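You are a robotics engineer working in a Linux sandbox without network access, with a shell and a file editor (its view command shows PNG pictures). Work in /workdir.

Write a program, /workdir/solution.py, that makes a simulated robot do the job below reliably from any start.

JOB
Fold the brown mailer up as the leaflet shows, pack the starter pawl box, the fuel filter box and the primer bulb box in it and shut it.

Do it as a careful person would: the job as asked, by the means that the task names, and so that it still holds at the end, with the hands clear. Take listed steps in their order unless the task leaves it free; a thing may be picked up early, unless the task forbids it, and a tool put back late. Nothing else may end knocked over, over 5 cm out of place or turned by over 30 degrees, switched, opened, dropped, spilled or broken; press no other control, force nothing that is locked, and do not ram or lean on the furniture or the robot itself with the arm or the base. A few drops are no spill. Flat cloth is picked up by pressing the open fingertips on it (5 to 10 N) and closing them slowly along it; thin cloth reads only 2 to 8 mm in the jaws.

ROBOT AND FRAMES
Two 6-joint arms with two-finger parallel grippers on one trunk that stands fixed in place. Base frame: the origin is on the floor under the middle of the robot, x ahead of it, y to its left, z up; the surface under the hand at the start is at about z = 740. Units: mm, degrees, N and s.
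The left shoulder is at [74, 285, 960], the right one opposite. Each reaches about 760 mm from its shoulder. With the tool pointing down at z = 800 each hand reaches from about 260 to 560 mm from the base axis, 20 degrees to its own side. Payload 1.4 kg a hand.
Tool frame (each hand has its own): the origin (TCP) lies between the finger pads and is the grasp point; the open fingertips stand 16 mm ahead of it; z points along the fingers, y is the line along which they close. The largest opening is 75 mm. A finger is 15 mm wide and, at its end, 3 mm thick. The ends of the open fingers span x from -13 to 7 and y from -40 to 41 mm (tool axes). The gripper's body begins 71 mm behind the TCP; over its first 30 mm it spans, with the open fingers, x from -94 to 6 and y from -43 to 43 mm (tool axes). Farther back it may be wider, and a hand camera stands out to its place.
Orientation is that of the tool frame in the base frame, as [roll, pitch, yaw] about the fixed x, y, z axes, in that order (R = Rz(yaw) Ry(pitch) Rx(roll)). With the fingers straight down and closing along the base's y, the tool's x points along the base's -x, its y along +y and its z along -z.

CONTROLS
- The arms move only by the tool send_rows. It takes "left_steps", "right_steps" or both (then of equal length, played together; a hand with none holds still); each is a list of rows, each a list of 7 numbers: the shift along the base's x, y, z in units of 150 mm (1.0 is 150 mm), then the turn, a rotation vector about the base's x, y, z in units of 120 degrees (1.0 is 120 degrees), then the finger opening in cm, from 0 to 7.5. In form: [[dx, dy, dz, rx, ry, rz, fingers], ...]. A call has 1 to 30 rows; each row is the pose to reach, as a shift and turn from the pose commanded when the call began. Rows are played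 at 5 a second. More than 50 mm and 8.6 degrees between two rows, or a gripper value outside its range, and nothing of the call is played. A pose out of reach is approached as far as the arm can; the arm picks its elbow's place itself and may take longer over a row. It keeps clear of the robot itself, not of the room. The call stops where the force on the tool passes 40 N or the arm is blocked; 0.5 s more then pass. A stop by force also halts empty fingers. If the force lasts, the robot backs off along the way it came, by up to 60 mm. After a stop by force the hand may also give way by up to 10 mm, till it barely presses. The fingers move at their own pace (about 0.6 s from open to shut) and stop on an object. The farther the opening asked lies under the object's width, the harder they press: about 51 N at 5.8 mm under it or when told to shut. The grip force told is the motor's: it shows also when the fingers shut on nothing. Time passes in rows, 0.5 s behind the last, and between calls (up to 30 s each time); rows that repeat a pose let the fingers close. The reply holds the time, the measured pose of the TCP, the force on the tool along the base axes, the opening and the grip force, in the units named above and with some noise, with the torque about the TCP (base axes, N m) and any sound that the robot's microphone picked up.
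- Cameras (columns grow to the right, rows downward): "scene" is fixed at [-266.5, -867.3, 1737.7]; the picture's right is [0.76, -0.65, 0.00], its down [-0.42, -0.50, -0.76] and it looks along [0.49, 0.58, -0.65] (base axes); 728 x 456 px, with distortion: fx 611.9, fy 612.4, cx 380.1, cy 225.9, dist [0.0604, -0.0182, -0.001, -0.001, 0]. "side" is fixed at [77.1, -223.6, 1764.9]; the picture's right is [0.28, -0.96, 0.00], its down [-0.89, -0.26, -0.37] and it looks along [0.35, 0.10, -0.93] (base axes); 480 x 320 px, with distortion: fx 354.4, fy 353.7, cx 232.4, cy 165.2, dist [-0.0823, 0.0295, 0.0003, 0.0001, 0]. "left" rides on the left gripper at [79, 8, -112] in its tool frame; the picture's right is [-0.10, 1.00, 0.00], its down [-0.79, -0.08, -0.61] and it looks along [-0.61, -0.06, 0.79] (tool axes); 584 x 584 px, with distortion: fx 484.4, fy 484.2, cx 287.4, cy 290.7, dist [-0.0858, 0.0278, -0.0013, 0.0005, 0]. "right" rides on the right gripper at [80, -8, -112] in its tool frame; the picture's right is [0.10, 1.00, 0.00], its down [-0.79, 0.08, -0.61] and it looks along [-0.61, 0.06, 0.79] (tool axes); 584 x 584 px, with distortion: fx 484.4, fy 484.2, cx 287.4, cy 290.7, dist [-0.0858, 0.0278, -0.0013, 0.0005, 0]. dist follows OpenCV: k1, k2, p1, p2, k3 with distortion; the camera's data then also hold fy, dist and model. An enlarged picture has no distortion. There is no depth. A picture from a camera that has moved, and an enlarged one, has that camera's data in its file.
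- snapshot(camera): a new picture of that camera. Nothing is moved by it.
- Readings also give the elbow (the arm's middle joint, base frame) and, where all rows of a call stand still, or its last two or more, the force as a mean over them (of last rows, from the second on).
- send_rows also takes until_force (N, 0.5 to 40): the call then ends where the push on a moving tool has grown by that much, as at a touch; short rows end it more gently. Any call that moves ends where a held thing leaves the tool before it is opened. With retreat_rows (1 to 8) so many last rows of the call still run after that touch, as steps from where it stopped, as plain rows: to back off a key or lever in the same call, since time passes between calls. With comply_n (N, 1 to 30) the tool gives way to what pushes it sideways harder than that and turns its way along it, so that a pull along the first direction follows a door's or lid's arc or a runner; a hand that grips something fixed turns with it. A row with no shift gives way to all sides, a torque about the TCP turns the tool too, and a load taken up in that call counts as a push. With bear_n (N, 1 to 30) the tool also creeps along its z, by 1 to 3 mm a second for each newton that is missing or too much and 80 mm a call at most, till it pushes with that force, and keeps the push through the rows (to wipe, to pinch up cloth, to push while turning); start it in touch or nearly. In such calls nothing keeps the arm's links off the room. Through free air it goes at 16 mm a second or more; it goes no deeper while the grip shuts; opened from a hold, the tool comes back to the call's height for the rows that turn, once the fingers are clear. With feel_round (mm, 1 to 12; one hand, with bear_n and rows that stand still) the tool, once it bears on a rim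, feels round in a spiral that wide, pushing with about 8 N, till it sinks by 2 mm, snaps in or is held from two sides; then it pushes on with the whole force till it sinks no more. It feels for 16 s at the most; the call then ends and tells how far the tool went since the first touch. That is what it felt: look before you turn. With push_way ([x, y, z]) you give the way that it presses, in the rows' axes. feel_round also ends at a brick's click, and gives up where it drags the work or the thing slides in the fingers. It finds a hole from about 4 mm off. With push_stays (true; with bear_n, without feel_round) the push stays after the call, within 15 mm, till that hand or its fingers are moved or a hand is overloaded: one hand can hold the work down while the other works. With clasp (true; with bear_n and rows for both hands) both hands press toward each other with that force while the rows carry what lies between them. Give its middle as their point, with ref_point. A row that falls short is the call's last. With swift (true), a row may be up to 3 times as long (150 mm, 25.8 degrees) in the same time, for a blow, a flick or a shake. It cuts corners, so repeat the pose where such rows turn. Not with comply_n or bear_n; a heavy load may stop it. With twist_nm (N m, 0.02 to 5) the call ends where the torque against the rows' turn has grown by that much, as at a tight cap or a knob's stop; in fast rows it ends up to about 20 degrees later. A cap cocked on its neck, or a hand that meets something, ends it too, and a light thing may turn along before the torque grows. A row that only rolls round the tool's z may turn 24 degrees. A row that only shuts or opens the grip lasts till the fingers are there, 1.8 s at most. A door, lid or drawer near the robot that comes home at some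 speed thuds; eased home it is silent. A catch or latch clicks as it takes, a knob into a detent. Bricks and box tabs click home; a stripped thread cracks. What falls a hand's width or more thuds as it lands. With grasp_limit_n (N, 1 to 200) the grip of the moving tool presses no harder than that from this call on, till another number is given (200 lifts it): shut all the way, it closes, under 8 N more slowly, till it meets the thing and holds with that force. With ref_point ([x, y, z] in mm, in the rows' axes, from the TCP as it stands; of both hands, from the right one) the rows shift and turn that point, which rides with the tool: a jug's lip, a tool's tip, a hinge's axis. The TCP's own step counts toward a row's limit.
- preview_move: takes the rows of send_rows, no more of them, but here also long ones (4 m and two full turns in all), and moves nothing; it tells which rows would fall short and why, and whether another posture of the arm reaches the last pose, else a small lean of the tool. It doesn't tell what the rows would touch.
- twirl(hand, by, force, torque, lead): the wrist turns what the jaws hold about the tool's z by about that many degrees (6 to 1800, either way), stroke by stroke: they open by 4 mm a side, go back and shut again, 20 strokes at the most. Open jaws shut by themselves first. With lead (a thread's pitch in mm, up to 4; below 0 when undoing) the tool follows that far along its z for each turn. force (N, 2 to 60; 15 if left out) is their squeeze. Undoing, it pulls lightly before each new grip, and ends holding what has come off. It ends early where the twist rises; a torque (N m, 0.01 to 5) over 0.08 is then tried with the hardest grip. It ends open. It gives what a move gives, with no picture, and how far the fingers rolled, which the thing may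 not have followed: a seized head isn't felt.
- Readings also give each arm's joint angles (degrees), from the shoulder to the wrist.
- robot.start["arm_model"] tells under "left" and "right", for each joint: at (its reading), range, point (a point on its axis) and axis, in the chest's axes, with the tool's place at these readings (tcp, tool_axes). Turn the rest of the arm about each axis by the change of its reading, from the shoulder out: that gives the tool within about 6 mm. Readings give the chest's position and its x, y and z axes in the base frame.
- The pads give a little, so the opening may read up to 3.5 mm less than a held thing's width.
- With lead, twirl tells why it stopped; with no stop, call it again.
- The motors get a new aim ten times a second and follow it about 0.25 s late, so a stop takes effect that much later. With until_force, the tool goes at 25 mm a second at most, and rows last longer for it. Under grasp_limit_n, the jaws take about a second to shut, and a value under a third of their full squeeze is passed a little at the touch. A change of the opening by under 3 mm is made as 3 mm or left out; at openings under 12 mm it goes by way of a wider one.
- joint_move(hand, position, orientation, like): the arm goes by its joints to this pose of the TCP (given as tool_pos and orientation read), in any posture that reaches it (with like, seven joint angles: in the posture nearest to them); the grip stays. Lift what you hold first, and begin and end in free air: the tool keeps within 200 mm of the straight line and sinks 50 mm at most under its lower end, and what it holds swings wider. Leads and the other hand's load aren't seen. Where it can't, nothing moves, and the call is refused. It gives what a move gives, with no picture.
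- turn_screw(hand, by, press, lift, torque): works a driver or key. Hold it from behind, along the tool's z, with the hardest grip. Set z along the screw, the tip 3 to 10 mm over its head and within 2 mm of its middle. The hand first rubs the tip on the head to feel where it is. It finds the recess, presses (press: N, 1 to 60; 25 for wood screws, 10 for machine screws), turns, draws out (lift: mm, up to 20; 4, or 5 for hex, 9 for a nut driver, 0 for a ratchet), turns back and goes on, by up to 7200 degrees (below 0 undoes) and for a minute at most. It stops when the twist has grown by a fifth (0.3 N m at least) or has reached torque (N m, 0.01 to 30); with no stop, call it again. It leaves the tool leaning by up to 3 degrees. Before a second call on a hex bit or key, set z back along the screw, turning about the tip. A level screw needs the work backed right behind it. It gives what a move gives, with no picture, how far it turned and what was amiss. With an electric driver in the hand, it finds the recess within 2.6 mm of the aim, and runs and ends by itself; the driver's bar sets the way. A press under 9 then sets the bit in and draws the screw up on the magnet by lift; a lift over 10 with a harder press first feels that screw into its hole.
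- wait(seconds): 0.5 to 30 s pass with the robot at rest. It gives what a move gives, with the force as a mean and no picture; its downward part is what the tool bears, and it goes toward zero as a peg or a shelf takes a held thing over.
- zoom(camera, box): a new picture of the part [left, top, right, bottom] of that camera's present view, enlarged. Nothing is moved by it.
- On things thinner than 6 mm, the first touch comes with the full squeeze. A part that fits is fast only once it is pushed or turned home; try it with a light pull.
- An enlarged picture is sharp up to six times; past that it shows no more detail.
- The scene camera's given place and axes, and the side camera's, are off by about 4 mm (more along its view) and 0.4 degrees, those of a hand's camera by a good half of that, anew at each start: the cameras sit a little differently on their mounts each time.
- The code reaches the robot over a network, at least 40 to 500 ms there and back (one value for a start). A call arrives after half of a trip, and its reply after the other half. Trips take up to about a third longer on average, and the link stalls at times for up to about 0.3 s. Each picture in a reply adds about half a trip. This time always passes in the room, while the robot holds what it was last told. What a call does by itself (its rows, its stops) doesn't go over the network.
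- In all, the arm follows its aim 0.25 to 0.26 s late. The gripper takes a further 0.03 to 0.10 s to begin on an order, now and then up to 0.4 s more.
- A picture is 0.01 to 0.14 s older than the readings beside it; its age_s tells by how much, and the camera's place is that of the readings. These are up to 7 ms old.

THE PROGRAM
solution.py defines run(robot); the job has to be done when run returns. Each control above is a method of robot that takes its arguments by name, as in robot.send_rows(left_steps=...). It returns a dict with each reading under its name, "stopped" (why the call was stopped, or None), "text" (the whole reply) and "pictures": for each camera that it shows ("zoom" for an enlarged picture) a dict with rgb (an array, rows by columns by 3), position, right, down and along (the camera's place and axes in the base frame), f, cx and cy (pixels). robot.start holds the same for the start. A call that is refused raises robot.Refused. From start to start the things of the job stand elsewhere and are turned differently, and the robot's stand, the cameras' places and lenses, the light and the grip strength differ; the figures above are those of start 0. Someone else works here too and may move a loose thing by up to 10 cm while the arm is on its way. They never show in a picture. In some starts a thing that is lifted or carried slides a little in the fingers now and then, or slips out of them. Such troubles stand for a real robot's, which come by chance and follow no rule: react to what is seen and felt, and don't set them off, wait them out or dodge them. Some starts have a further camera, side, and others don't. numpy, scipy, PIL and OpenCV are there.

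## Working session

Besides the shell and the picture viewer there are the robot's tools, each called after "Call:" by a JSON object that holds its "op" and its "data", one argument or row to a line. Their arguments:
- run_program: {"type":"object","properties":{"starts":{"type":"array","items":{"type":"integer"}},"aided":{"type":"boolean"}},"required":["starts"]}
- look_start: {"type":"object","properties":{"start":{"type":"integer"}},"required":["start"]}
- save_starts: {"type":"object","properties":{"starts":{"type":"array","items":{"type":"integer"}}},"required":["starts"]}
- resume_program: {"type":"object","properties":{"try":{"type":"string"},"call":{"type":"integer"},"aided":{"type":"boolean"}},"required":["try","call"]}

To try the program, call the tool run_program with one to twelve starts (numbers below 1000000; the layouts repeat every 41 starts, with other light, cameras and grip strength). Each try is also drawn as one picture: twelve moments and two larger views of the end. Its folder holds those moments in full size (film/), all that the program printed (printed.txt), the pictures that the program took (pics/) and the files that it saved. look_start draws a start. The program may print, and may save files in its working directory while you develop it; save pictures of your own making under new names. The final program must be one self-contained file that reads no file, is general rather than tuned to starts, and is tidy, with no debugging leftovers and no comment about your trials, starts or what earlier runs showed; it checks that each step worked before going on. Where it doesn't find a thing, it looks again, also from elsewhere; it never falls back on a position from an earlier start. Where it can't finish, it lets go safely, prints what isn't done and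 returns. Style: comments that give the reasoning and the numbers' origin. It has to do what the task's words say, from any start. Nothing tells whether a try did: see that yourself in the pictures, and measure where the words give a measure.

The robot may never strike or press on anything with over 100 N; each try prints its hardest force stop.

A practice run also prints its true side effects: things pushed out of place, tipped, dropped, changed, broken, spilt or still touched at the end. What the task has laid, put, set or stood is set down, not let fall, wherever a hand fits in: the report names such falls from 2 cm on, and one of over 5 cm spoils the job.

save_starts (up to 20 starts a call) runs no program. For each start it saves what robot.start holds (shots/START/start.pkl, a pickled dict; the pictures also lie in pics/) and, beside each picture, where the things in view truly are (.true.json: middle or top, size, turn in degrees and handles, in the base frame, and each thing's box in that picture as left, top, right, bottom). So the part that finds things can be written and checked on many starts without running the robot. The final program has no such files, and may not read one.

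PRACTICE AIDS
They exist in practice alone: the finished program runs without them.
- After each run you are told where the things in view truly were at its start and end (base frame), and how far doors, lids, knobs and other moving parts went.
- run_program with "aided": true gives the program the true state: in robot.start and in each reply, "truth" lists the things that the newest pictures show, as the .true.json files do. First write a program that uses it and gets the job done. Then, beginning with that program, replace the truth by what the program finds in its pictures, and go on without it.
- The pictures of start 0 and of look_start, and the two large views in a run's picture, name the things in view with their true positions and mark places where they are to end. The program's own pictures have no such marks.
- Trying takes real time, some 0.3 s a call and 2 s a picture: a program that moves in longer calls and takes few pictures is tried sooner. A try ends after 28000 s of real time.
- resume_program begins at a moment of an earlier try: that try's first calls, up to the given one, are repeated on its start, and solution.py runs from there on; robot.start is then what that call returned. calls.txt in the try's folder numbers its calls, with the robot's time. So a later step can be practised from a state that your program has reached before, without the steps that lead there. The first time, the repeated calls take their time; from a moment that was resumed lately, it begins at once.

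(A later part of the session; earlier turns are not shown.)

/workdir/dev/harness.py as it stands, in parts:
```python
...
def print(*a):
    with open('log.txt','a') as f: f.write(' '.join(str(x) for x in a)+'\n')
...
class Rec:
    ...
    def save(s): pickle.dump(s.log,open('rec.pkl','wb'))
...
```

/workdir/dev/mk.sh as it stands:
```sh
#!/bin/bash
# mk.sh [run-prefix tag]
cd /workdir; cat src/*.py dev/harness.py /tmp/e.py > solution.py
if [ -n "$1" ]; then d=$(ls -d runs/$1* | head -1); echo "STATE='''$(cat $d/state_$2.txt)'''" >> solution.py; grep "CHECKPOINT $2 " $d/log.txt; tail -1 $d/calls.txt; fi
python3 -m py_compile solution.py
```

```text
truly, at the end (base frame, mm): brown mailer middle [391.0, -10.0, 741.0], turned -92.0 degrees; starter pawl box middle [403.0, 49.0, 754.0], turned 178.0 degrees; brown mailer inside top [395.0, -10.0, 743.0], turned -92.0 degrees; fuel filter box middle [396.0, 1.0, 755.0], turned 178.0 degrees; primer bulb box middle [402.0, -63.0, 753.0], turned -1.0 degrees; brown mailer right wall top middle [387.0, -105.0, 804.0], turned to 93.6 degrees (shut 90.0, open 0.0); brown mailer left wall top middle [395.0, 85.0, 804.0], turned to 93.7 degrees (shut 90.0, open 0.0); brown mailer right lid wing middle [389.0, -97.0, 779.0], turned to 89.0 degrees (shut 90.0, open 0.0); brown mailer right outer wall middle [387.0, -108.0, 773.0], turned to 89.6 degrees (shut 90.0, open 0.0); brown mailer right inner wall middle [388.0, -101.0, 773.0], turned to 85.7 degrees (shut 90.0, open 0.0); brown mailer right front ear middle [356.0, -104.0, 772.0], turned to 89.5 degrees (shut 90.0, open 0.0); brown mailer right back ear middle [418.0, -106.0, 771.0], turned to 89.5 degrees (shut 90.0, open 0.0); brown mailer left lid wing middle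 [395.0, 78.0, 779.0], turned to 89.0 degrees (shut 90.0, open 0.0); brown mailer left outer wall middle [395.0, 89.0, 773.0], turned to 89.6 degrees (shut 90.0, open 0.0); brown mailer left front ear middle [363.0, 87.0, 772.0], turned to 89.5 degrees (shut 90.0, open 0.0); brown mailer left inner wall middle [394.0, 82.0, 773.0], turned to 85.7 degrees (shut 90.0, open 0.0)
truly, parts that move: brown mailer left back ear turns from 90 (shut) to 0 (open) degrees: 0 at the start, -27.5 to 150.7 on the way, 89.5 at the end; brown mailer left wall top turns from 90 (shut) to 0 (open) degrees: 0 at the start, 0 to 99.2 on the way, 93.7 at the end; brown mailer left outer wall turns from 90 (shut) to 0 (open) degrees: -0 at the start, -0 to 90.4 on the way, 89.6 at the end; brown mailer left inner wall turns from 90 (shut) to 0 (open) degrees: 0 at the start, 0 to 109.7 on the way, 85.7 at the end; brown mailer left lid wing turns from 90 (shut) to 0 (open) degrees: 0 at the start, 0 to 166.1 on the way, 89 at the end; brown mailer tuck flap turns from 90 (shut) to 0 (open) degrees: -0 at the start, -1.4 to 125.6 on the way, 88.4 at the end; brown mailer left front ear turns from 90 (shut) to 0 (open) degrees: -0 at the start, -17.3 to 171.5 on the way, 89.5 at the end; brown mailer back wall turns from 90 (shut) to 0 (open) degrees: -0 at the start, -0.1 to 147.5 on the way, 91.2 at the end
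The mailer is folded, packed and shut.

start 36: the program ran to its end; ended at 1016 s after 576 calls; force stops 0; side effects: none; picture: runs/098_start36/film.png
truly, at the start (base frame, mm): brown mailer middle [574.0, -230.0, 741.0], turned 124.0 degrees; starter pawl box middle [302.0, -42.0, 751.0], turned -76.0 degrees; brown mailer inside top [571.0, -232.0, 743.0], turned 124.0 degrees; fuel filter box middle [381.0, 2.0, 752.0], turned -24.0 degrees; primer bulb box middle [413.0, -520.0, 750.0], turned -156.0 degrees; brown mailer tuck flap middle [361.0, -375.0, 741.0], turned to -0.0 degrees (shut 90.0, open 0.0); brown mailer lid middle [430.0, -328.0, 741.0], turned to -0.0 degrees (shut 90.0, open 0.0); brown mailer right lid wing middle [367.0, -238.0, 741.0], turned to 0.0 degrees (shut 90.0, open 0.0); brown mailer left lid wing middle [491.0, -420.0, 741.0], turned to 0.0 degrees (shut 90.0, open 0.0); brown mailer right inner wall middle [462.0, -66.0, 741.0], turned to 0.0 degrees (shut 90.0, open 0.0); brown mailer back wall middle [501.0, -280.0, 741.0], turned to -0.0 degrees (shut 90.0, open 0.0); brown mailer right wall top middle [481.0, -94.0, 741.0], turned to 0.0 degrees (shut 90.0, open 0.0); brown mailer right back ear middle [435.0, -180.0, 741.0], turned to 0.0 degrees (shut 90.0, open 0.0); brown mailer left back ear middle [570.0, -378.0, 741.0], turned to 0.0 degrees (shut 90.0, open 0.0); brown mailer right outer wall middle [501.0, -123.0, 741.0], turned to -0.0 degrees (shut 90.0, open 0.0); brown mailer right front ear middle [578.0, -82.0, 741.0], turned to -0.0 degrees (shut 90.0, open 0.0)
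truly, at the end (base frame, mm): brown mailer middle [394.0, 1.0, 741.0], turned -91.0 degrees; starter pawl box middle [400.0, 59.0, 754.0], turned -1.0 degrees; brown mailer inside top [398.0, 0.0, 743.0], turned -91.0 degrees; fuel filter box middle [400.0, 12.0, 755.0], turned -1.0 degrees; brown mailer left wall top middle [395.0, 96.0, 804.0], turned to 93.6 degrees (shut 90.0, open 0.0); brown mailer right wall top middle [392.0, -95.0, 805.0], turned to 86.8 degrees (shut 90.0, open 0.0); brown mailer left lid wing middle [396.0, 88.0, 779.0], turned to 89.0 degrees (shut 90.0, open 0.0); brown mailer left outer wall middle [395.0, 99.0, 773.0], turned to 89.6 degrees (shut 90.0, open 0.0); brown mailer right lid wing middle [393.0, -87.0, 779.0], turned to 89.1 degrees (shut 90.0, open 0.0); brown mailer right outer wall middle [392.0, -98.0, 773.0], turned to 89.6 degrees (shut 90.0, open 0.0); brown mailer left front ear middle [363.0, 96.0, 772.0], turned to 89.5 degrees (shut 90.0, open 0.0); brown mailer right front ear middle [360.0, -94.0, 772.0], turned to 89.5 degrees (shut 90.0, open 0.0); brown mailer left inner wall middle [395.0, 92.0, 773.0], turned to 85.7 degrees (shut 90.0, open 0.0); brown mailer right inner wall middle [392.0, -91.0, 774.0], turned to 92.5 degrees (shut 90.0, open 0.0); brown mailer left back ear middle [426.0, 95.0, 771.0], turned to 89.5 degrees (shut 90.0, open 0.0); brown mailer right back ear middle [423.0, -95.0, 771.0], turned to 89.5 degrees (shut 90.0, open 0.0)
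truly, parts that move: brown mailer tuck flap turns from 90 (shut) to 0 (open) degrees: -0 at the start, -1.4 to 123.7 on the way, 88.2 at the end; brown mailer lid turns from 90 (shut) to 0 (open) degrees: -0 at the start, -12.7 to 91.3 on the way, 91.3 at the end; brown mailer right lid wing turns from 90 (shut) to 0 (open) degrees: 0 at the start, 0 to 166.8 on the way, 89.1 at the end; brown mailer left lid wing turns from 90 (shut) to 0 (open) degrees: 0 at the start, 0 to 168.5 on the way, 89 at the end; brown mailer right inner wall turns from 90 (shut) to 0 (open) degrees: 0 at the start, 0 to 111.3 on the way, 92.5 at the end; brown mailer back wall turns from 90 (shut) to 0 (open) degrees: -0 at the start, -0.4 to 145.1 on the way, 91.1 at the end; brown mailer right wall top turns from 90 (shut) to 0 (open) degrees: 0 at the start, -0.1 to 93.9 on the way, 86.8 at the end; brown mailer right back ear turns from 90 (shut) to 0 (open) degrees: 0 at the start, -20.5 to 149.3 on the way, 89.5 at the end
The mailer is folded, packed and shut.

start 37: the program ran to its end; ended at 949 s after 531 calls; force stops 0; side effects: none; picture: runs/098_start37/film.png
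truly, at the start (base frame, mm): brown mailer middle [415.0, 88.0, 741.0], turned 168.0 degrees; starter pawl box middle [408.0, 346.0, 751.0], turned 59.0 degrees; brown mailer inside top [415.0, 84.0, 743.0], turned 168.0 degrees; fuel filter box middle [494.0, 351.0, 752.0], turned -135.0 degrees; primer bulb box middle [283.0, -284.0, 750.0], turned 5.0 degrees; brown mailer right lid wing middle [270.0, -59.0, 741.0], turned to 0.0 degrees (shut 90.0, open 0.0); brown mailer right back ear middle [280.0, 29.0, 741.0], turned to 0.0 degrees (shut 90.0, open 0.0); brown mailer lid middle [378.0, -82.0, 741.0], turned to -0.0 degrees (shut 90.0, open 0.0); brown mailer back wall middle [397.0, 2.0, 741.0], turned to -0.0 degrees (shut 90.0, open 0.0); brown mailer right outer wall middle [288.0, 116.0, 741.0], turned to -0.0 degrees (shut 90.0, open 0.0); brown mailer right wall top middle [254.0, 123.0, 741.0], turned to -0.0 degrees (shut 90.0, open 0.0); brown mailer right inner wall middle [221.0, 130.0, 741.0], turned to -0.0 degrees (shut 90.0, open 0.0); brown mailer tuck flap middle [361.0, -163.0, 741.0], turned to -0.0 degrees (shut 90.0, open 0.0); brown mailer right front ear middle [317.0, 198.0, 741.0], turned to -0.0 degrees (shut 90.0, open 0.0); brown mailer front wall middle [434.0, 174.0, 741.0], turned to 0.0 degrees (shut 90.0, open 0.0); brown mailer left lid wing middle [486.0, -106.0, 741.0], turned to 0.0 degrees (shut 90.0, open 0.0)
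truly, at the end (base frame, mm): brown mailer middle [385.0, -5.0, 741.0], turned -90.0 degrees; starter pawl box middle [390.0, 53.0, 754.0], turned 0.0 degrees; brown mailer inside top [389.0, -5.0, 743.0], turned -90.0 degrees; fuel filter box middle [391.0, 8.0, 755.0], turned 179.0 degrees; primer bulb box middle [390.0, -60.0, 753.0], turned 1.0 degrees; brown mailer right wall top middle [385.0, -100.0, 804.0], turned to 93.2 degrees (shut 90.0, open 0.0); brown mailer left wall top middle [385.0, 90.0, 804.0], turned to 92.9 degrees (shut 90.0, open 0.0); brown mailer right lid wing middle [386.0, -92.0, 779.0], turned to 90.1 degrees (shut 90.0, open 0.0); brown mailer right outer wall middle [385.0, -104.0, 773.0], turned to 89.6 degrees (shut 90.0, open 0.0); brown mailer right front ear middle [353.0, -100.0, 772.0], turned to 89.5 degrees (shut 90.0, open 0.0); brown mailer right inner wall middle [385.0, -97.0, 773.0], turned to 86.2 degrees (shut 90.0, open 0.0); brown mailer left outer wall middle [385.0, 93.0, 773.0], turned to 89.6 degrees (shut 90.0, open 0.0); brown mailer left lid wing middle [386.0, 82.0, 779.0], turned to 89.4 degrees (shut 90.0, open 0.0); brown mailer left front ear middle [353.0, 90.0, 772.0], turned to 89.5 degrees (shut 90.0, open 0.0); brown mailer left inner wall middle [385.0, 86.0, 773.0], turned to 86.4 degrees (shut 90.0, open 0.0); brown mailer left back ear middle [416.0, 90.0, 771.0], turned to 89.5 degrees (shut 90.0, open 0.0)
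truly, parts that move: brown mailer right lid wing turns from 90 (shut) to 0 (open) degrees: 0 at the start, 0 to 166.7 on the way, 90.1 at the end; brown mailer right back ear turns from 90 (shut) to 0 (open) degrees: 0 at the start, -23.8 to 153.3 on the way, 89.5 at the end; brown mailer lid turns from 90 (shut) to 0 (open) degrees: -0 at the start, -14.7 to 91.5 on the way, 91.5 at the end; brown mailer back wall turns from 90 (shut) to 0 (open) degrees: -0 at the start, -0.1 to 146.4 on the way, 90.9 at the end; brown mailer right outer wall turns from 90 (shut) to 0 (open) degrees: -0 at the start, -0 to 90.4 on the way, 89.6 at the end; brown mailer right wall top turns from 90 (shut) to 0 (open) degrees: -0 at the start, -0 to 96.8 on the way, 93.2 at the end; brown mailer right inner wall turns from 90 (shut) to 0 (open) degrees: -0 at the start, -0 to 109.7 on the way, 86.2 at the end; brown mailer tuck flap turns from 90 (shut) to 0 (open) degrees: -0 at the start, -1.4 to 125.3 on the way, 88.1 at the end
The mailer is folded, packed and shut.

start 38: the program ran to its end; ended at 911 s after 526 calls; force stops 0; side effects: none; picture: runs/098_start38/film.png
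truly, at the start (base frame, mm): brown mailer middle [481.0, -24.0, 741.0], turned -34.0 degrees; starter pawl box middle [279.0, 226.0, 751.0], turned 58.0 degrees; brown mailer inside top [484.0, -21.0, 743.0], turned -34.0 degrees; fuel filter box middle [426.0, 301.0, 752.0], turned 15.0 degrees; primer bulb box middle [459.0, -461.0, 750.0], turned -35.0 degrees; brown mailer left inner wall middle [317.0, 89.0, 741.0], turned to 0.0 degrees (shut 90.0, open 0.0); brown mailer left back ear middle [431.0, 115.0, 741.0], turned to 0.0 degrees (shut 90.0, open 0.0); brown mailer left wall top middle [345.0, 69.0, 741.0], turned to 0.0 degrees (shut 90.0, open 0.0); brown mailer left outer wall middle [374.0, 49.0, 741.0], turned to -0.0 degrees (shut 90.0, open 0.0); brown mailer left lid wing middle [489.0, 182.0, 741.0], turned to 0.0 degrees (shut 90.0, open 0.0); brown mailer left front ear middle [333.0, -28.0, 741.0], turned to -0.0 degrees (shut 90.0, open 0.0); brown mailer front wall middle [432.0, -96.0, 741.0], turned to 0.0 degrees (shut 90.0, open 0.0); brown mailer back wall middle [531.0, 49.0, 741.0], turned to -0.0 degrees (shut 90.0, open 0.0); brown mailer lid middle [580.0, 120.0, 741.0], turned to -0.0 degrees (shut 90.0, open 0.0); brown mailer right front ear middle [531.0, -163.0, 741.0], turned to -0.0 degrees (shut 90.0, open 0.0); brown mailer tuck flap middle [627.0, 188.0, 741.0], turned to -0.0 degrees (shut 90.0, open 0.0)
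truly, at the end (base frame, mm): brown mailer middle [389.0, -1.0, 741.0], turned -87.0 degrees; starter pawl box middle [392.0, 56.0, 754.0], turned -177.0 degrees; brown mailer inside top [393.0, -1.0, 743.0], turned -87.0 degrees; fuel filter box middle [396.0, 11.0, 755.0], turned 2.0 degrees; primer bulb box middle [405.0, -56.0, 753.0], turned 3.0 degrees; brown mailer left wall top middle [385.0, 94.0, 804.0], turned to 93.6 degrees (shut 90.0, open 0.0); brown mailer right wall top middle [394.0, -96.0, 804.0], turned to 92.1 degrees (shut 90.0, open 0.0); brown mailer left lid wing middle [386.0, 87.0, 779.0], turned to 89.0 degrees (shut 90.0, open 0.0); brown mailer left outer wall middle [385.0, 98.0, 773.0], turned to 89.6 degrees (shut 90.0, open 0.0); brown mailer right lid wing middle [395.0, -88.0, 779.0], turned to 89.0 degrees (shut 90.0, open 0.0); brown mailer right outer wall middle [394.0, -99.0, 773.0], turned to 89.6 degrees (shut 90.0, open 0.0); brown mailer left front ear middle [353.0, 93.0, 772.0], turned to 89.5 degrees (shut 90.0, open 0.0); brown mailer left inner wall middle [385.0, 90.0, 773.0], turned to 85.7 degrees (shut 90.0, open 0.0); brown mailer right inner wall middle [394.0, -92.0, 773.0], turned to 87.2 degrees (shut 90.0, open 0.0); brown mailer left back ear middle [416.0, 96.0, 771.0], turned to 89.5 degrees (shut 90.0, open 0.0); brown mailer right back ear middle [425.0, -94.0, 771.0], turned to 89.5 degrees (shut 90.0, open 0.0)
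truly, parts that move: brown mailer left inner wall turns from 90 (shut) to 0 (open) degrees: 0 at the start, 0 to 108.1 on the way, 85.7 at the end; brown mailer left back ear turns from 90 (shut) to 0 (open) degrees: 0 at the start, -23.5 to 154.9 on the way, 89.5 at the end; brown mailer left wall top turns from 90 (shut) to 0 (open) degrees: 0 at the start, 0 to 99.3 on the way, 93.6 at the end; brown mailer left outer wall turns from 90 (shut) to 0 (open) degrees: -0 at the start, -0 to 90.4 on the way, 89.6 at the end; brown mailer left lid wing turns from 90 (shut) to 0 (open) degrees: 0 at the start, 0 to 166.4 on the way, 89 at the end; brown mailer left front ear turns from 90 (shut) to 0 (open) degrees: -0 at the start, -23.7 to 166.5 on the way, 89.5 at the end; brown mailer front wall turns from 90 (shut) to 0 (open) degrees: 0 at the start, -0.1 to 146.6 on the way, 89.3 at the end; brown mailer back wall turns from 90 (shut) to 0 (open) degrees: -0 at the start, -0 to 146.2 on the way, 91 at the end
The mailer is folded, packed and shut.

start 39: the program ran to its end; ended at 998 s after 545 calls; force stops 0; side effects: none; picture: runs/098_start39/film.png
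truly, at the start (base frame, mm): brown mailer middle [449.0, -110.0, 741.0], turned -109.0 degrees; starter pawl box middle [357.0, 165.0, 751.0], turned -156.0 degrees; brown mailer inside top [453.0, -112.0, 743.0], turned -109.0 degrees; fuel filter box middle [463.0, 164.0, 752.0], turned -1.0 degrees; primer bulb box middle [389.0, -489.0, 750.0], turned -87.0 degrees; brown mailer left front ear middle [407.0, 31.0, 741.0], turned to -0.0 degrees (shut 90.0, open 0.0); brown mailer right front ear middle [328.0, -195.0, 741.0], turned to -0.0 degrees (shut 90.0, open 0.0); brown mailer right wall top middle [395.0, -266.0, 741.0], turned to 0.0 degrees (shut 90.0, open 0.0); brown mailer right inner wall middle [384.0, -299.0, 741.0], turned to 0.0 degrees (shut 90.0, open 0.0); brown mailer right outer wall middle [406.0, -233.0, 741.0], turned to -0.0 degrees (shut 90.0, open 0.0); brown mailer left wall top middle [503.0, 45.0, 741.0], turned to 0.0 degrees (shut 90.0, open 0.0); brown mailer front wall middle [366.0, -82.0, 741.0], turned to 0.0 degrees (shut 90.0, open 0.0); brown mailer left outer wall middle [492.0, 12.0, 741.0], turned to -0.0 degrees (shut 90.0, open 0.0); brown mailer left inner wall middle [515.0, 78.0, 741.0], turned to 0.0 degrees (shut 90.0, open 0.0); brown mailer right back ear middle [491.0, -252.0, 742.0], turned to 0.0 degrees (shut 90.0, open 0.0); brown mailer left back ear middle [570.0, -26.0, 742.0], turned to 0.0 degrees (shut 90.0, open 0.0)
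truly, at the end (base frame, mm): brown mailer middle [394.0, -10.0, 741.0], turned -90.0 degrees; starter pawl box middle [401.0, 49.0, 754.0], turned 179.0 degrees; brown mailer inside top [398.0, -10.0, 743.0], turned -90.0 degrees; fuel filter box middle [400.0, -2.0, 755.0], turned 0.0 degrees; primer bulb box middle [403.0, -64.0, 753.0], turned 0.0 degrees; brown mailer right wall top middle [394.0, -105.0, 805.0], turned to 90.3 degrees (shut 90.0, open 0.0); brown mailer left wall top middle [394.0, 85.0, 805.0], turned to 89.7 degrees (shut 90.0, open 0.0); brown mailer right lid wing middle [395.0, -97.0, 779.0], turned to 89.1 degrees (shut 90.0, open 0.0); brown mailer left lid wing middle [395.0, 78.0, 779.0], turned to 89.1 degrees (shut 90.0, open 0.0); brown mailer left outer wall middle [394.0, 89.0, 773.0], turned to 89.6 degrees (shut 90.0, open 0.0); brown mailer right outer wall middle [394.0, -108.0, 773.0], turned to 89.6 degrees (shut 90.0, open 0.0); brown mailer left front ear middle [362.0, 85.0, 772.0], turned to 89.5 degrees (shut 90.0, open 0.0); brown mailer left inner wall middle [394.0, 82.0, 774.0], turned to 89.6 degrees (shut 90.0, open 0.0); brown mailer right inner wall middle [394.0, -101.0, 773.0], turned to 89.0 degrees (shut 90.0, open 0.0); brown mailer left back ear middle [424.0, 85.0, 771.0], turned to 89.5 degrees (shut 90.0, open 0.0); brown mailer right back ear middle [425.0, -105.0, 771.0], turned to 89.5 degrees (shut 90.0, open 0.0)
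truly, parts that move: brown mailer left front ear turns from 90 (shut) to 0 (open) degrees: -0 at the start, -29.4 to 168.6 on the way, 89.5 at the end; brown mailer right front ear turns from 90 (shut) to 0 (open) degrees: -0 at the start, -29.4 to 165 on the way, 89.5 at the end; brown mailer right wall top turns from 90 (shut) to 0 (open) degrees: 0 at the start, 0 to 95.7 on the way, 90.3 at the end; brown mailer right inner wall turns from 90 (shut) to 0 (open) degrees: 0 at the start, 0 to 111.1 on the way, 89 at the end; brown mailer right outer wall turns from 90 (shut) to 0 (open) degrees: -0 at the start, -0 to 90.4 on the way, 89.6 at the end; brown mailer left wall top turns from 90 (shut) to 0 (open) degrees: 0 at the start, 0 to 99.3 on the way, 89.7 at the end; brown mailer front wall turns from 90 (shut) to 0 (open) degrees: 0 at the start, 0 to 148.8 on the way, 89.3 at the end; brown mailer left outer wall turns from 90 (shut) to 0 (open) degrees: -0 at the start, -0 to 90.4 on the way, 89.6 at the end
The mailer is folded, packed and shut.

start 40: the program ran to its end; ended at 1118 s after 541 calls; force stops 0; side effects: none; picture: runs/098_start40/film.png
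truly, at the start (base frame, mm): brown mailer middle [418.0, -72.0, 741.0], turned -96.0 degrees; starter pawl box middle [644.0, 188.0, 751.0], turned 179.0 degrees; brown mailer inside top [421.0, -72.0, 743.0], turned -96.0 degrees; fuel filter box middle [636.0, 109.0, 752.0], turned -157.0 degrees; primer bulb box middle [460.0, -409.0, 750.0], turned -140.0 degrees; brown mailer right front ear middle [319.0, -182.0, 741.0], turned to -0.0 degrees (shut 90.0, open 0.0); brown mailer right wall top middle [400.0, -236.0, 741.0], turned to 0.0 degrees (shut 90.0, open 0.0); brown mailer right outer wall middle [404.0, -201.0, 741.0], turned to -0.0 degrees (shut 90.0, open 0.0); brown mailer right inner wall middle [396.0, -270.0, 741.0], turned to 0.0 degrees (shut 90.0, open 0.0); brown mailer front wall middle [330.0, -62.0, 741.0], turned to 0.0 degrees (shut 90.0, open 0.0); brown mailer right back ear middle [491.0, -200.0, 741.0], turned to 0.0 degrees (shut 90.0, open 0.0); brown mailer back wall middle [505.0, -81.0, 741.0], turned to -0.0 degrees (shut 90.0, open 0.0); brown mailer right lid wing middle [580.0, -200.0, 741.0], turned to 0.0 degrees (shut 90.0, open 0.0); brown mailer left front ear middle [344.0, 57.0, 741.0], turned to -0.0 degrees (shut 90.0, open 0.0); brown mailer left outer wall middle [431.0, 58.0, 741.0], turned to -0.0 degrees (shut 90.0, open 0.0); brown mailer lid middle [591.0, -90.0, 741.0], turned to -0.0 degrees (shut 90.0, open 0.0)
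truly, at the end (base frame, mm): brown mailer middle [373.0, -6.0, 741.0], turned -89.0 degrees; starter pawl box middle [383.0, 52.0, 754.0], turned -178.0 degrees; brown mailer inside top [377.0, -6.0, 743.0], turned -89.0 degrees; fuel filter box middle [384.0, 5.0, 755.0], turned -180.0 degrees; primer bulb box middle [386.0, -60.0, 753.0], turned -179.0 degrees; brown mailer right wall top middle [375.0, -102.0, 805.0], turned to 89.1 degrees (shut 90.0, open 0.0); brown mailer left wall top middle [371.0, 89.0, 805.0], turned to 86.7 degrees (shut 90.0, open 0.0); brown mailer right lid wing middle [376.0, -94.0, 780.0], turned to 89.0 degrees (shut 90.0, open 0.0); brown mailer right outer wall middle [375.0, -105.0, 773.0], turned to 89.6 degrees (shut 90.0, open 0.0); brown mailer right front ear middle [343.0, -102.0, 772.0], turned to 89.5 degrees (shut 90.0, open 0.0); brown mailer right inner wall middle [375.0, -98.0, 774.0], turned to 90.2 degrees (shut 90.0, open 0.0); brown mailer left lid wing middle [372.0, 81.0, 780.0], turned to 89.0 degrees (shut 90.0, open 0.0); brown mailer left outer wall middle [371.0, 92.0, 773.0], turned to 89.6 degrees (shut 90.0, open 0.0); brown mailer left inner wall middle [371.0, 85.0, 774.0], turned to 92.7 degrees (shut 90.0, open 0.0); brown mailer left front ear middle [339.0, 88.0, 772.0], turned to 89.5 degrees (shut 90.0, open 0.0); brown mailer left back ear middle [402.0, 89.0, 771.0], turned to 89.5 degrees (shut 90.0, open 0.0)
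truly, parts that move: brown mailer right front ear turns from 90 (shut) to 0 (open) degrees: -0 at the start, -27.8 to 168.5 on the way, 89.5 at the end; brown mailer right wall top turns from 90 (shut) to 0 (open) degrees: 0 at the start, 0 to 98.4 on the way, 89.1 at the end; brown mailer right outer wall turns from 90 (shut) to 0 (open) degrees: -0 at the start, -0.5 to 90.4 on the way, 89.6 at the end; brown mailer right inner wall turns from 90 (shut) to 0 (open) degrees: 0 at the start, 0 to 109.7 on the way, 90.2 at the end; brown mailer front wall turns from 90 (shut) to 0 (open) degrees: 0 at the start, 0 to 148.4 on the way, 89.3 at the end; brown mailer right back ear turns from 90 (shut) to 0 (open) degrees: 0 at the start, -27.5 to 154.1 on the way, 89.5 at the end; brown mailer back wall turns from 90 (shut) to 0 (open) degrees: -0 at the start, -0 to 147.5 on the way, 91.1 at the end; brown mailer right lid wing turns from 90 (shut) to 0 (open) degrees: 0 at the start, 0 to 165.2 on the way, 89 at the end
The mailer is folded, packed and shut.
```

```bash
cd /workdir && ls runs/098_start40/film | tr '\n' ' '; ls runs/098_start40/pics | tail -6 | tr '\n' ' '; python3 - <<'E'
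from PIL import Image
import glob
for s in (40,):
    print(Image.open(f'runs/098_start{s}/film.png').size,[Image.open(f).size for f in sorted(glob.glob(f'runs/098_start{s}/film/*.png'))][-3:])
E
```

```text
00_0s.png 01_38s.png 02_85s.png 03_128s.png 04_188s.png 05_266s.png 06_373s.png 07_525s.png 08_721s.png 09_845s.png 10_994s.png 11_1118s.png 550_left.json 550_left.png 595_left.json 595_left.png 596_right.json 596_right.png (1280, 1000) [(640, 400), (640, 400), (640, 400)]
```

View /workdir/runs/098_start40/film.png

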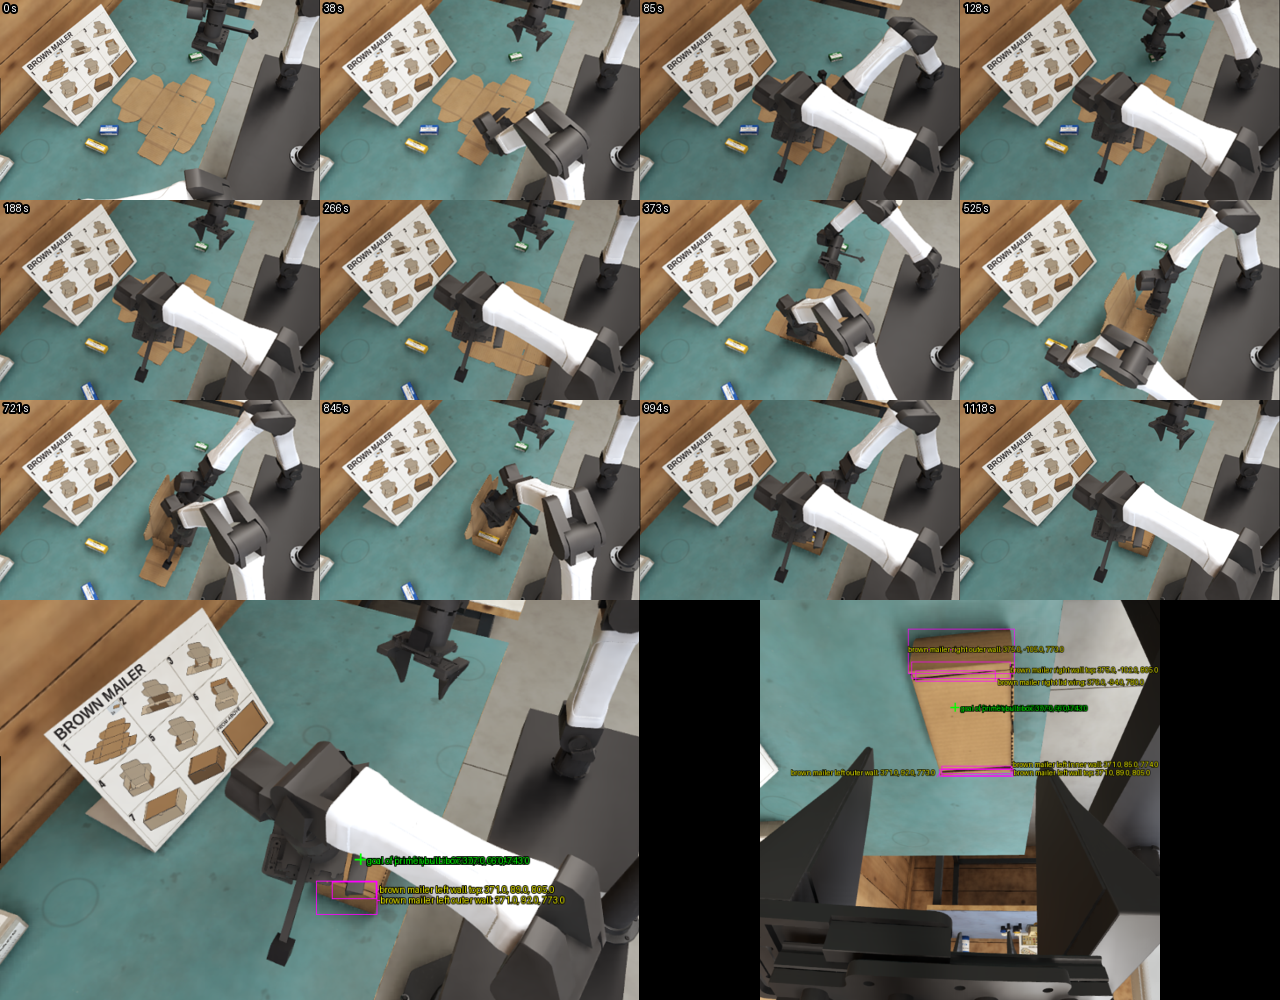

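```bash
cd /workdir && python3 - <<'E'
from PIL import Image, ImageDraw
import glob
W=Image.new('RGB',(6*260,4*290),'white')
for i,s in enumerate(range(30,41)):
    for j,h in enumerate(('left','right')):
        f=sorted(glob.glob(f'runs/098_start{s}/pics/*_{h}.png'),key=lambda p:int(p.split('/')[-1].split('_')[0]))[-1]
        im=Image.open(f).convert('RGB').crop((170,20,430,310)); ImageDraw.Draw(im).text((4,4),f'{s} {h}',fill='yellow')
        k=2*i+j; W.paste(im,(k%6*260,k//6*290))
W.save('/tmp/end098.png')
E
```

```text
(no output)
```

View /tmp/end098.png

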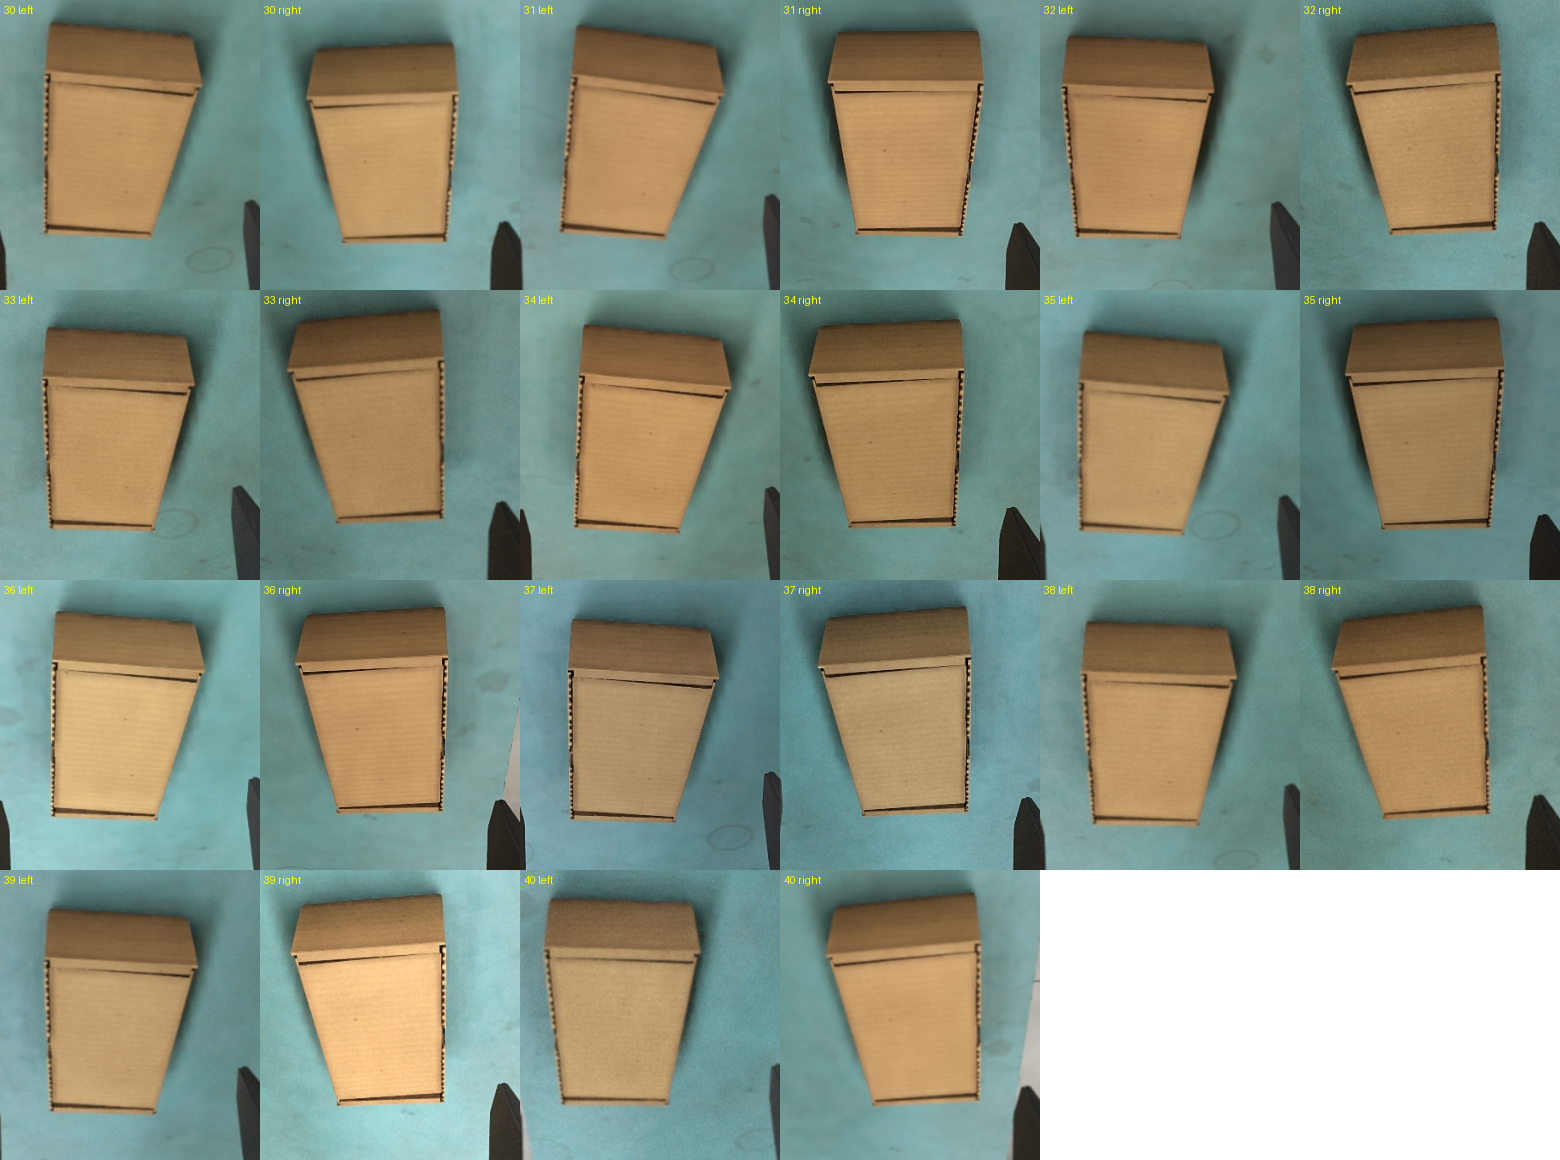

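```bash
cd /workdir && python3 - <<'E'
from PIL import Image, ImageDraw
import glob
W=Image.new('RGB',(6*260,2*290),'white')
for i,s in enumerate(range(30,41)):
    fs=sorted(glob.glob(f'runs/098_start{s}/pics/*_left.png'),key=lambda p:int(p.split('/')[-1].split('_')[0]))
    f=fs[-3]
    im=Image.open(f).convert('RGB').crop((150,20,410,310)); ImageDraw.Draw(im).text((4,4),f'{s} {f.split("/")[-1]}',fill='yellow')
    W.paste(im,(i%6*260,i//6*290))
W.save('/tmp/in098.png')
E
```

```text
(no output)
```

View /tmp/in098.png

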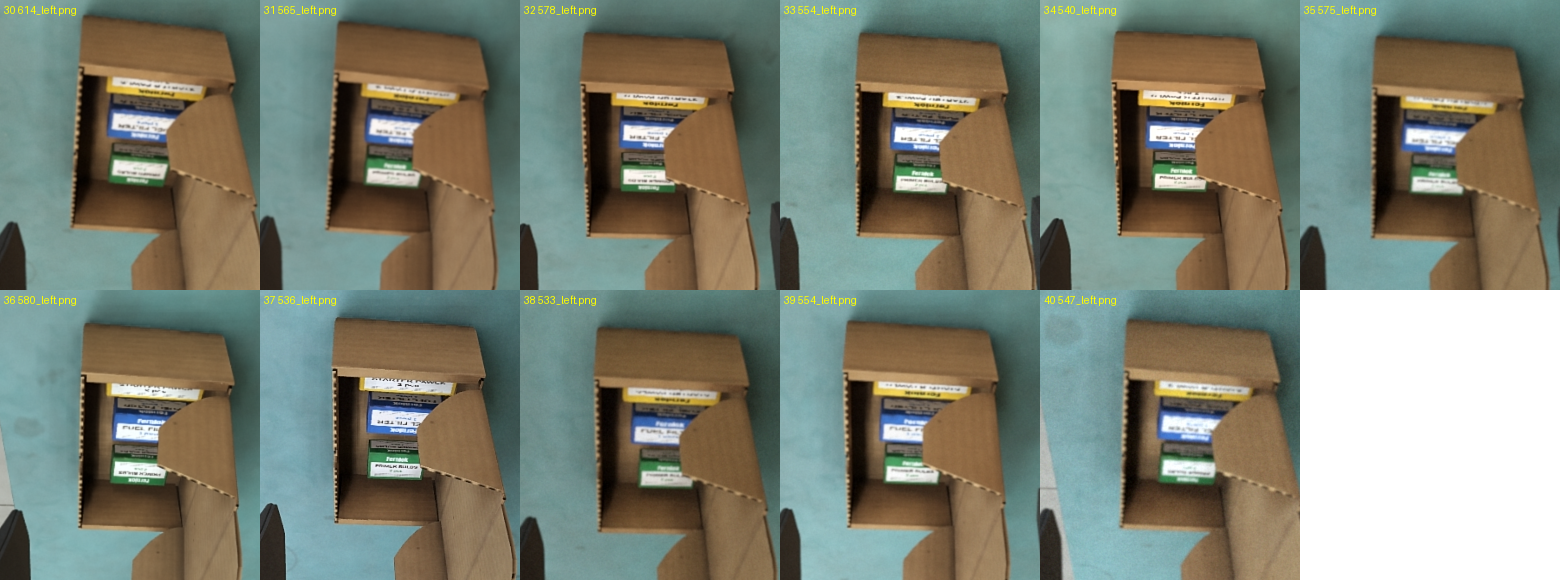

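```bash
cd /workdir && dev/mk.sh && tail -1 solution.py && cat src/h_lid.py | sed -n 60,132p
```

```text
def experiment(robot,j,g,m): ROBOT[0]=robot; stages_from(j,0,11,4)

        R, other = self.lid_axes(name, 0, 42), partner(name)
        held = rig.arms[other].pose()[0]
        self.travel(name, Step(crease(-2).polar(30, 0) - 55 * R[:, 2], R, 50))
        rig.move(**{name: Step(crease(-2).polar(30, 0))})
        rig.settle(name)
        rig.move(**{name: Step(opening=0)}, grasp_limit_n=50, pause=3)
        self.note('pinched', name)
        for angle, lid, bend, back in ((15, 0, 2, 0), (30, 0, 2.5, 0), (50, -3, 2, .7), (70, -11, 1.8, 2), (83, -24, 1.7, 3),
                                       (65, -10, .3, 0), (53, -3, 0, 0)):
            pull = crease(lid).way(0, -bend - back)
            rig.move(**{name: Step(crease(lid).polar(30, angle - lid), self.lid_axes(name, angle, 42),
                                   push=pull, moment=m.way(bend * 110, 0)),
                        other: Step(push=-(9 + back) * UP - pull)}, speed=18)
            self.note(f'turn {angle}', name, other)
        m.x, m.y = m.at(0, (rig.arms[other].pose()[0] - held) @ m.way(0, 1))[:2]
        rig.move(**{name: [Step(opening=30), Step(), Step(crease(-3).polar(80, 56))]})
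        m.angles["tuck"] = 55
        self.note('released', name)

    def hook(self, name, lid, tuck, radius, hand, bend, shut):
        """The step that has one fingertip on the tuck and the other on the lid. `bend` and `shut` are the creases' moments."""
        crease, R = self.tuck_crease(lid), self.lid_axes(name, hand)
        front = np.sign(R[:, 1] @ crease.up)
        across, tip = front * R[:, 1], crease.polar(radius, tuck, MID)
        gap = (tip - crease.at(0, 0)) @ crease.up / (across @ crease.up)
        lever = 110 + (tip - gap * across - crease.origin) @ crease.out
        on_tuck = crease.turned(0, -bend / radius, tuck)
        on_lid = max(0, shut - bend * (1 + 110 * cosd(tuck) / radius)) / lever * crease.up if shut else np.zeros(3)
        moment = cross(gap / 2 * across, on_tuck - on_lid)
        return Step(tip - 6 * R[:, 0], R, min(OPEN, gap) if shut else OPEN, on_tuck + on_lid, front, moment)

    def catch_tuck(self, name):
        """Push the tuck past a right angle with one finger, and hold it there with the other finger behind the lid."""
        rig, crease, R = self.rig, self.tuck_crease(0), self.lid_axes(name, 0)
        self.travel(name, Step(crease.at(48, 28), R, OPEN, finger=np.sign(R[:, 1] @ crease.up)))
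        for lid, tuck, bend in ((-3.5, 54, 10), (1, 68, 70), (4, 82, 125), (4, 96, 170), (1, 110, 195)):
            rig.move(**{name: self.hook(name, lid, tuck, 43, 0, bend, 0)}, speed=14)
            self.note(f'push {tuck}', name)
        rig.move(**{name: self.hook(name, 5, 116, 44, 0, 195, 110)}, speed=14, grasp_limit_n=200, pause=1)
        self.note('hooked', name)

    def close_lid(self, name):
        """Swing the lid down with the tuck held at 114 degrees, which takes its edge inside the front wall.

        At 76 degrees the wall keeps the tuck in, so the lower finger slips out while the upper one stays on the lid.
        """
        rig, m = self.rig, self.mailer
        steps = [self.hook(name, lid, tuck, radius, hand, 170, shut) for lid, tuck, radius, hand, shut in (
            (14, 114, 43, 0, 280), (24, 114, 42, 0, 370), (34, 114, 41, 0, 380), (45, 114, 39, 4, 360),
            (56, 114, 38, 14, 330), (67, 114, 35, 23, 300), (76, 112, 32, 28, 280))]
        crease = Crease(m, "lid")
        upper = -np.sign(self.lid_axes(name, 0)[:, 1] @ crease.up)
        for lid, hand, gap in ((78, 14, 54), (80, 0, 62), (82, -8, 75)):
            R = self.lid_axes(name, hand)
            steps.append(Step(crease.polar(66, lid, MID) - 6 * R[:, 0], R, gap, crease.turned(0, -4, lid), upper))
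        rig.lead(name, steps, speed=14)
        self.press_lid(name)

    def lid_pressing(self, name, lid, force=0.0):
        """The step that has one finger of the open hand on the lid's middle."""
        crease, R = Crease(self.mailer, "lid"), self.lid_axes(name, -8)
        return Step(crease.polar(66, lid, MID) - 6 * R[:, 0], R, OPEN, -force * UP, -np.sign(self.lid_axes(name, 0)[:, 1] @ crease.up))

    def press_lid(self, name):
        """Press the lid home. The hand's height tells better than a picture whether it is: 73 mm then, and 1 more a degree."""
        for force in (6, 14):
            self.rig.move(**{name: self.lid_pressing(name, 90, force)}, speed=12)
            self.note(f'press {force}', name)
        height = self.rig.arms[name].pose()[0][2] - BENCH
        self.lift_off(name)
        if height > 78:
            raise Trouble("the lid does not go right down")
```

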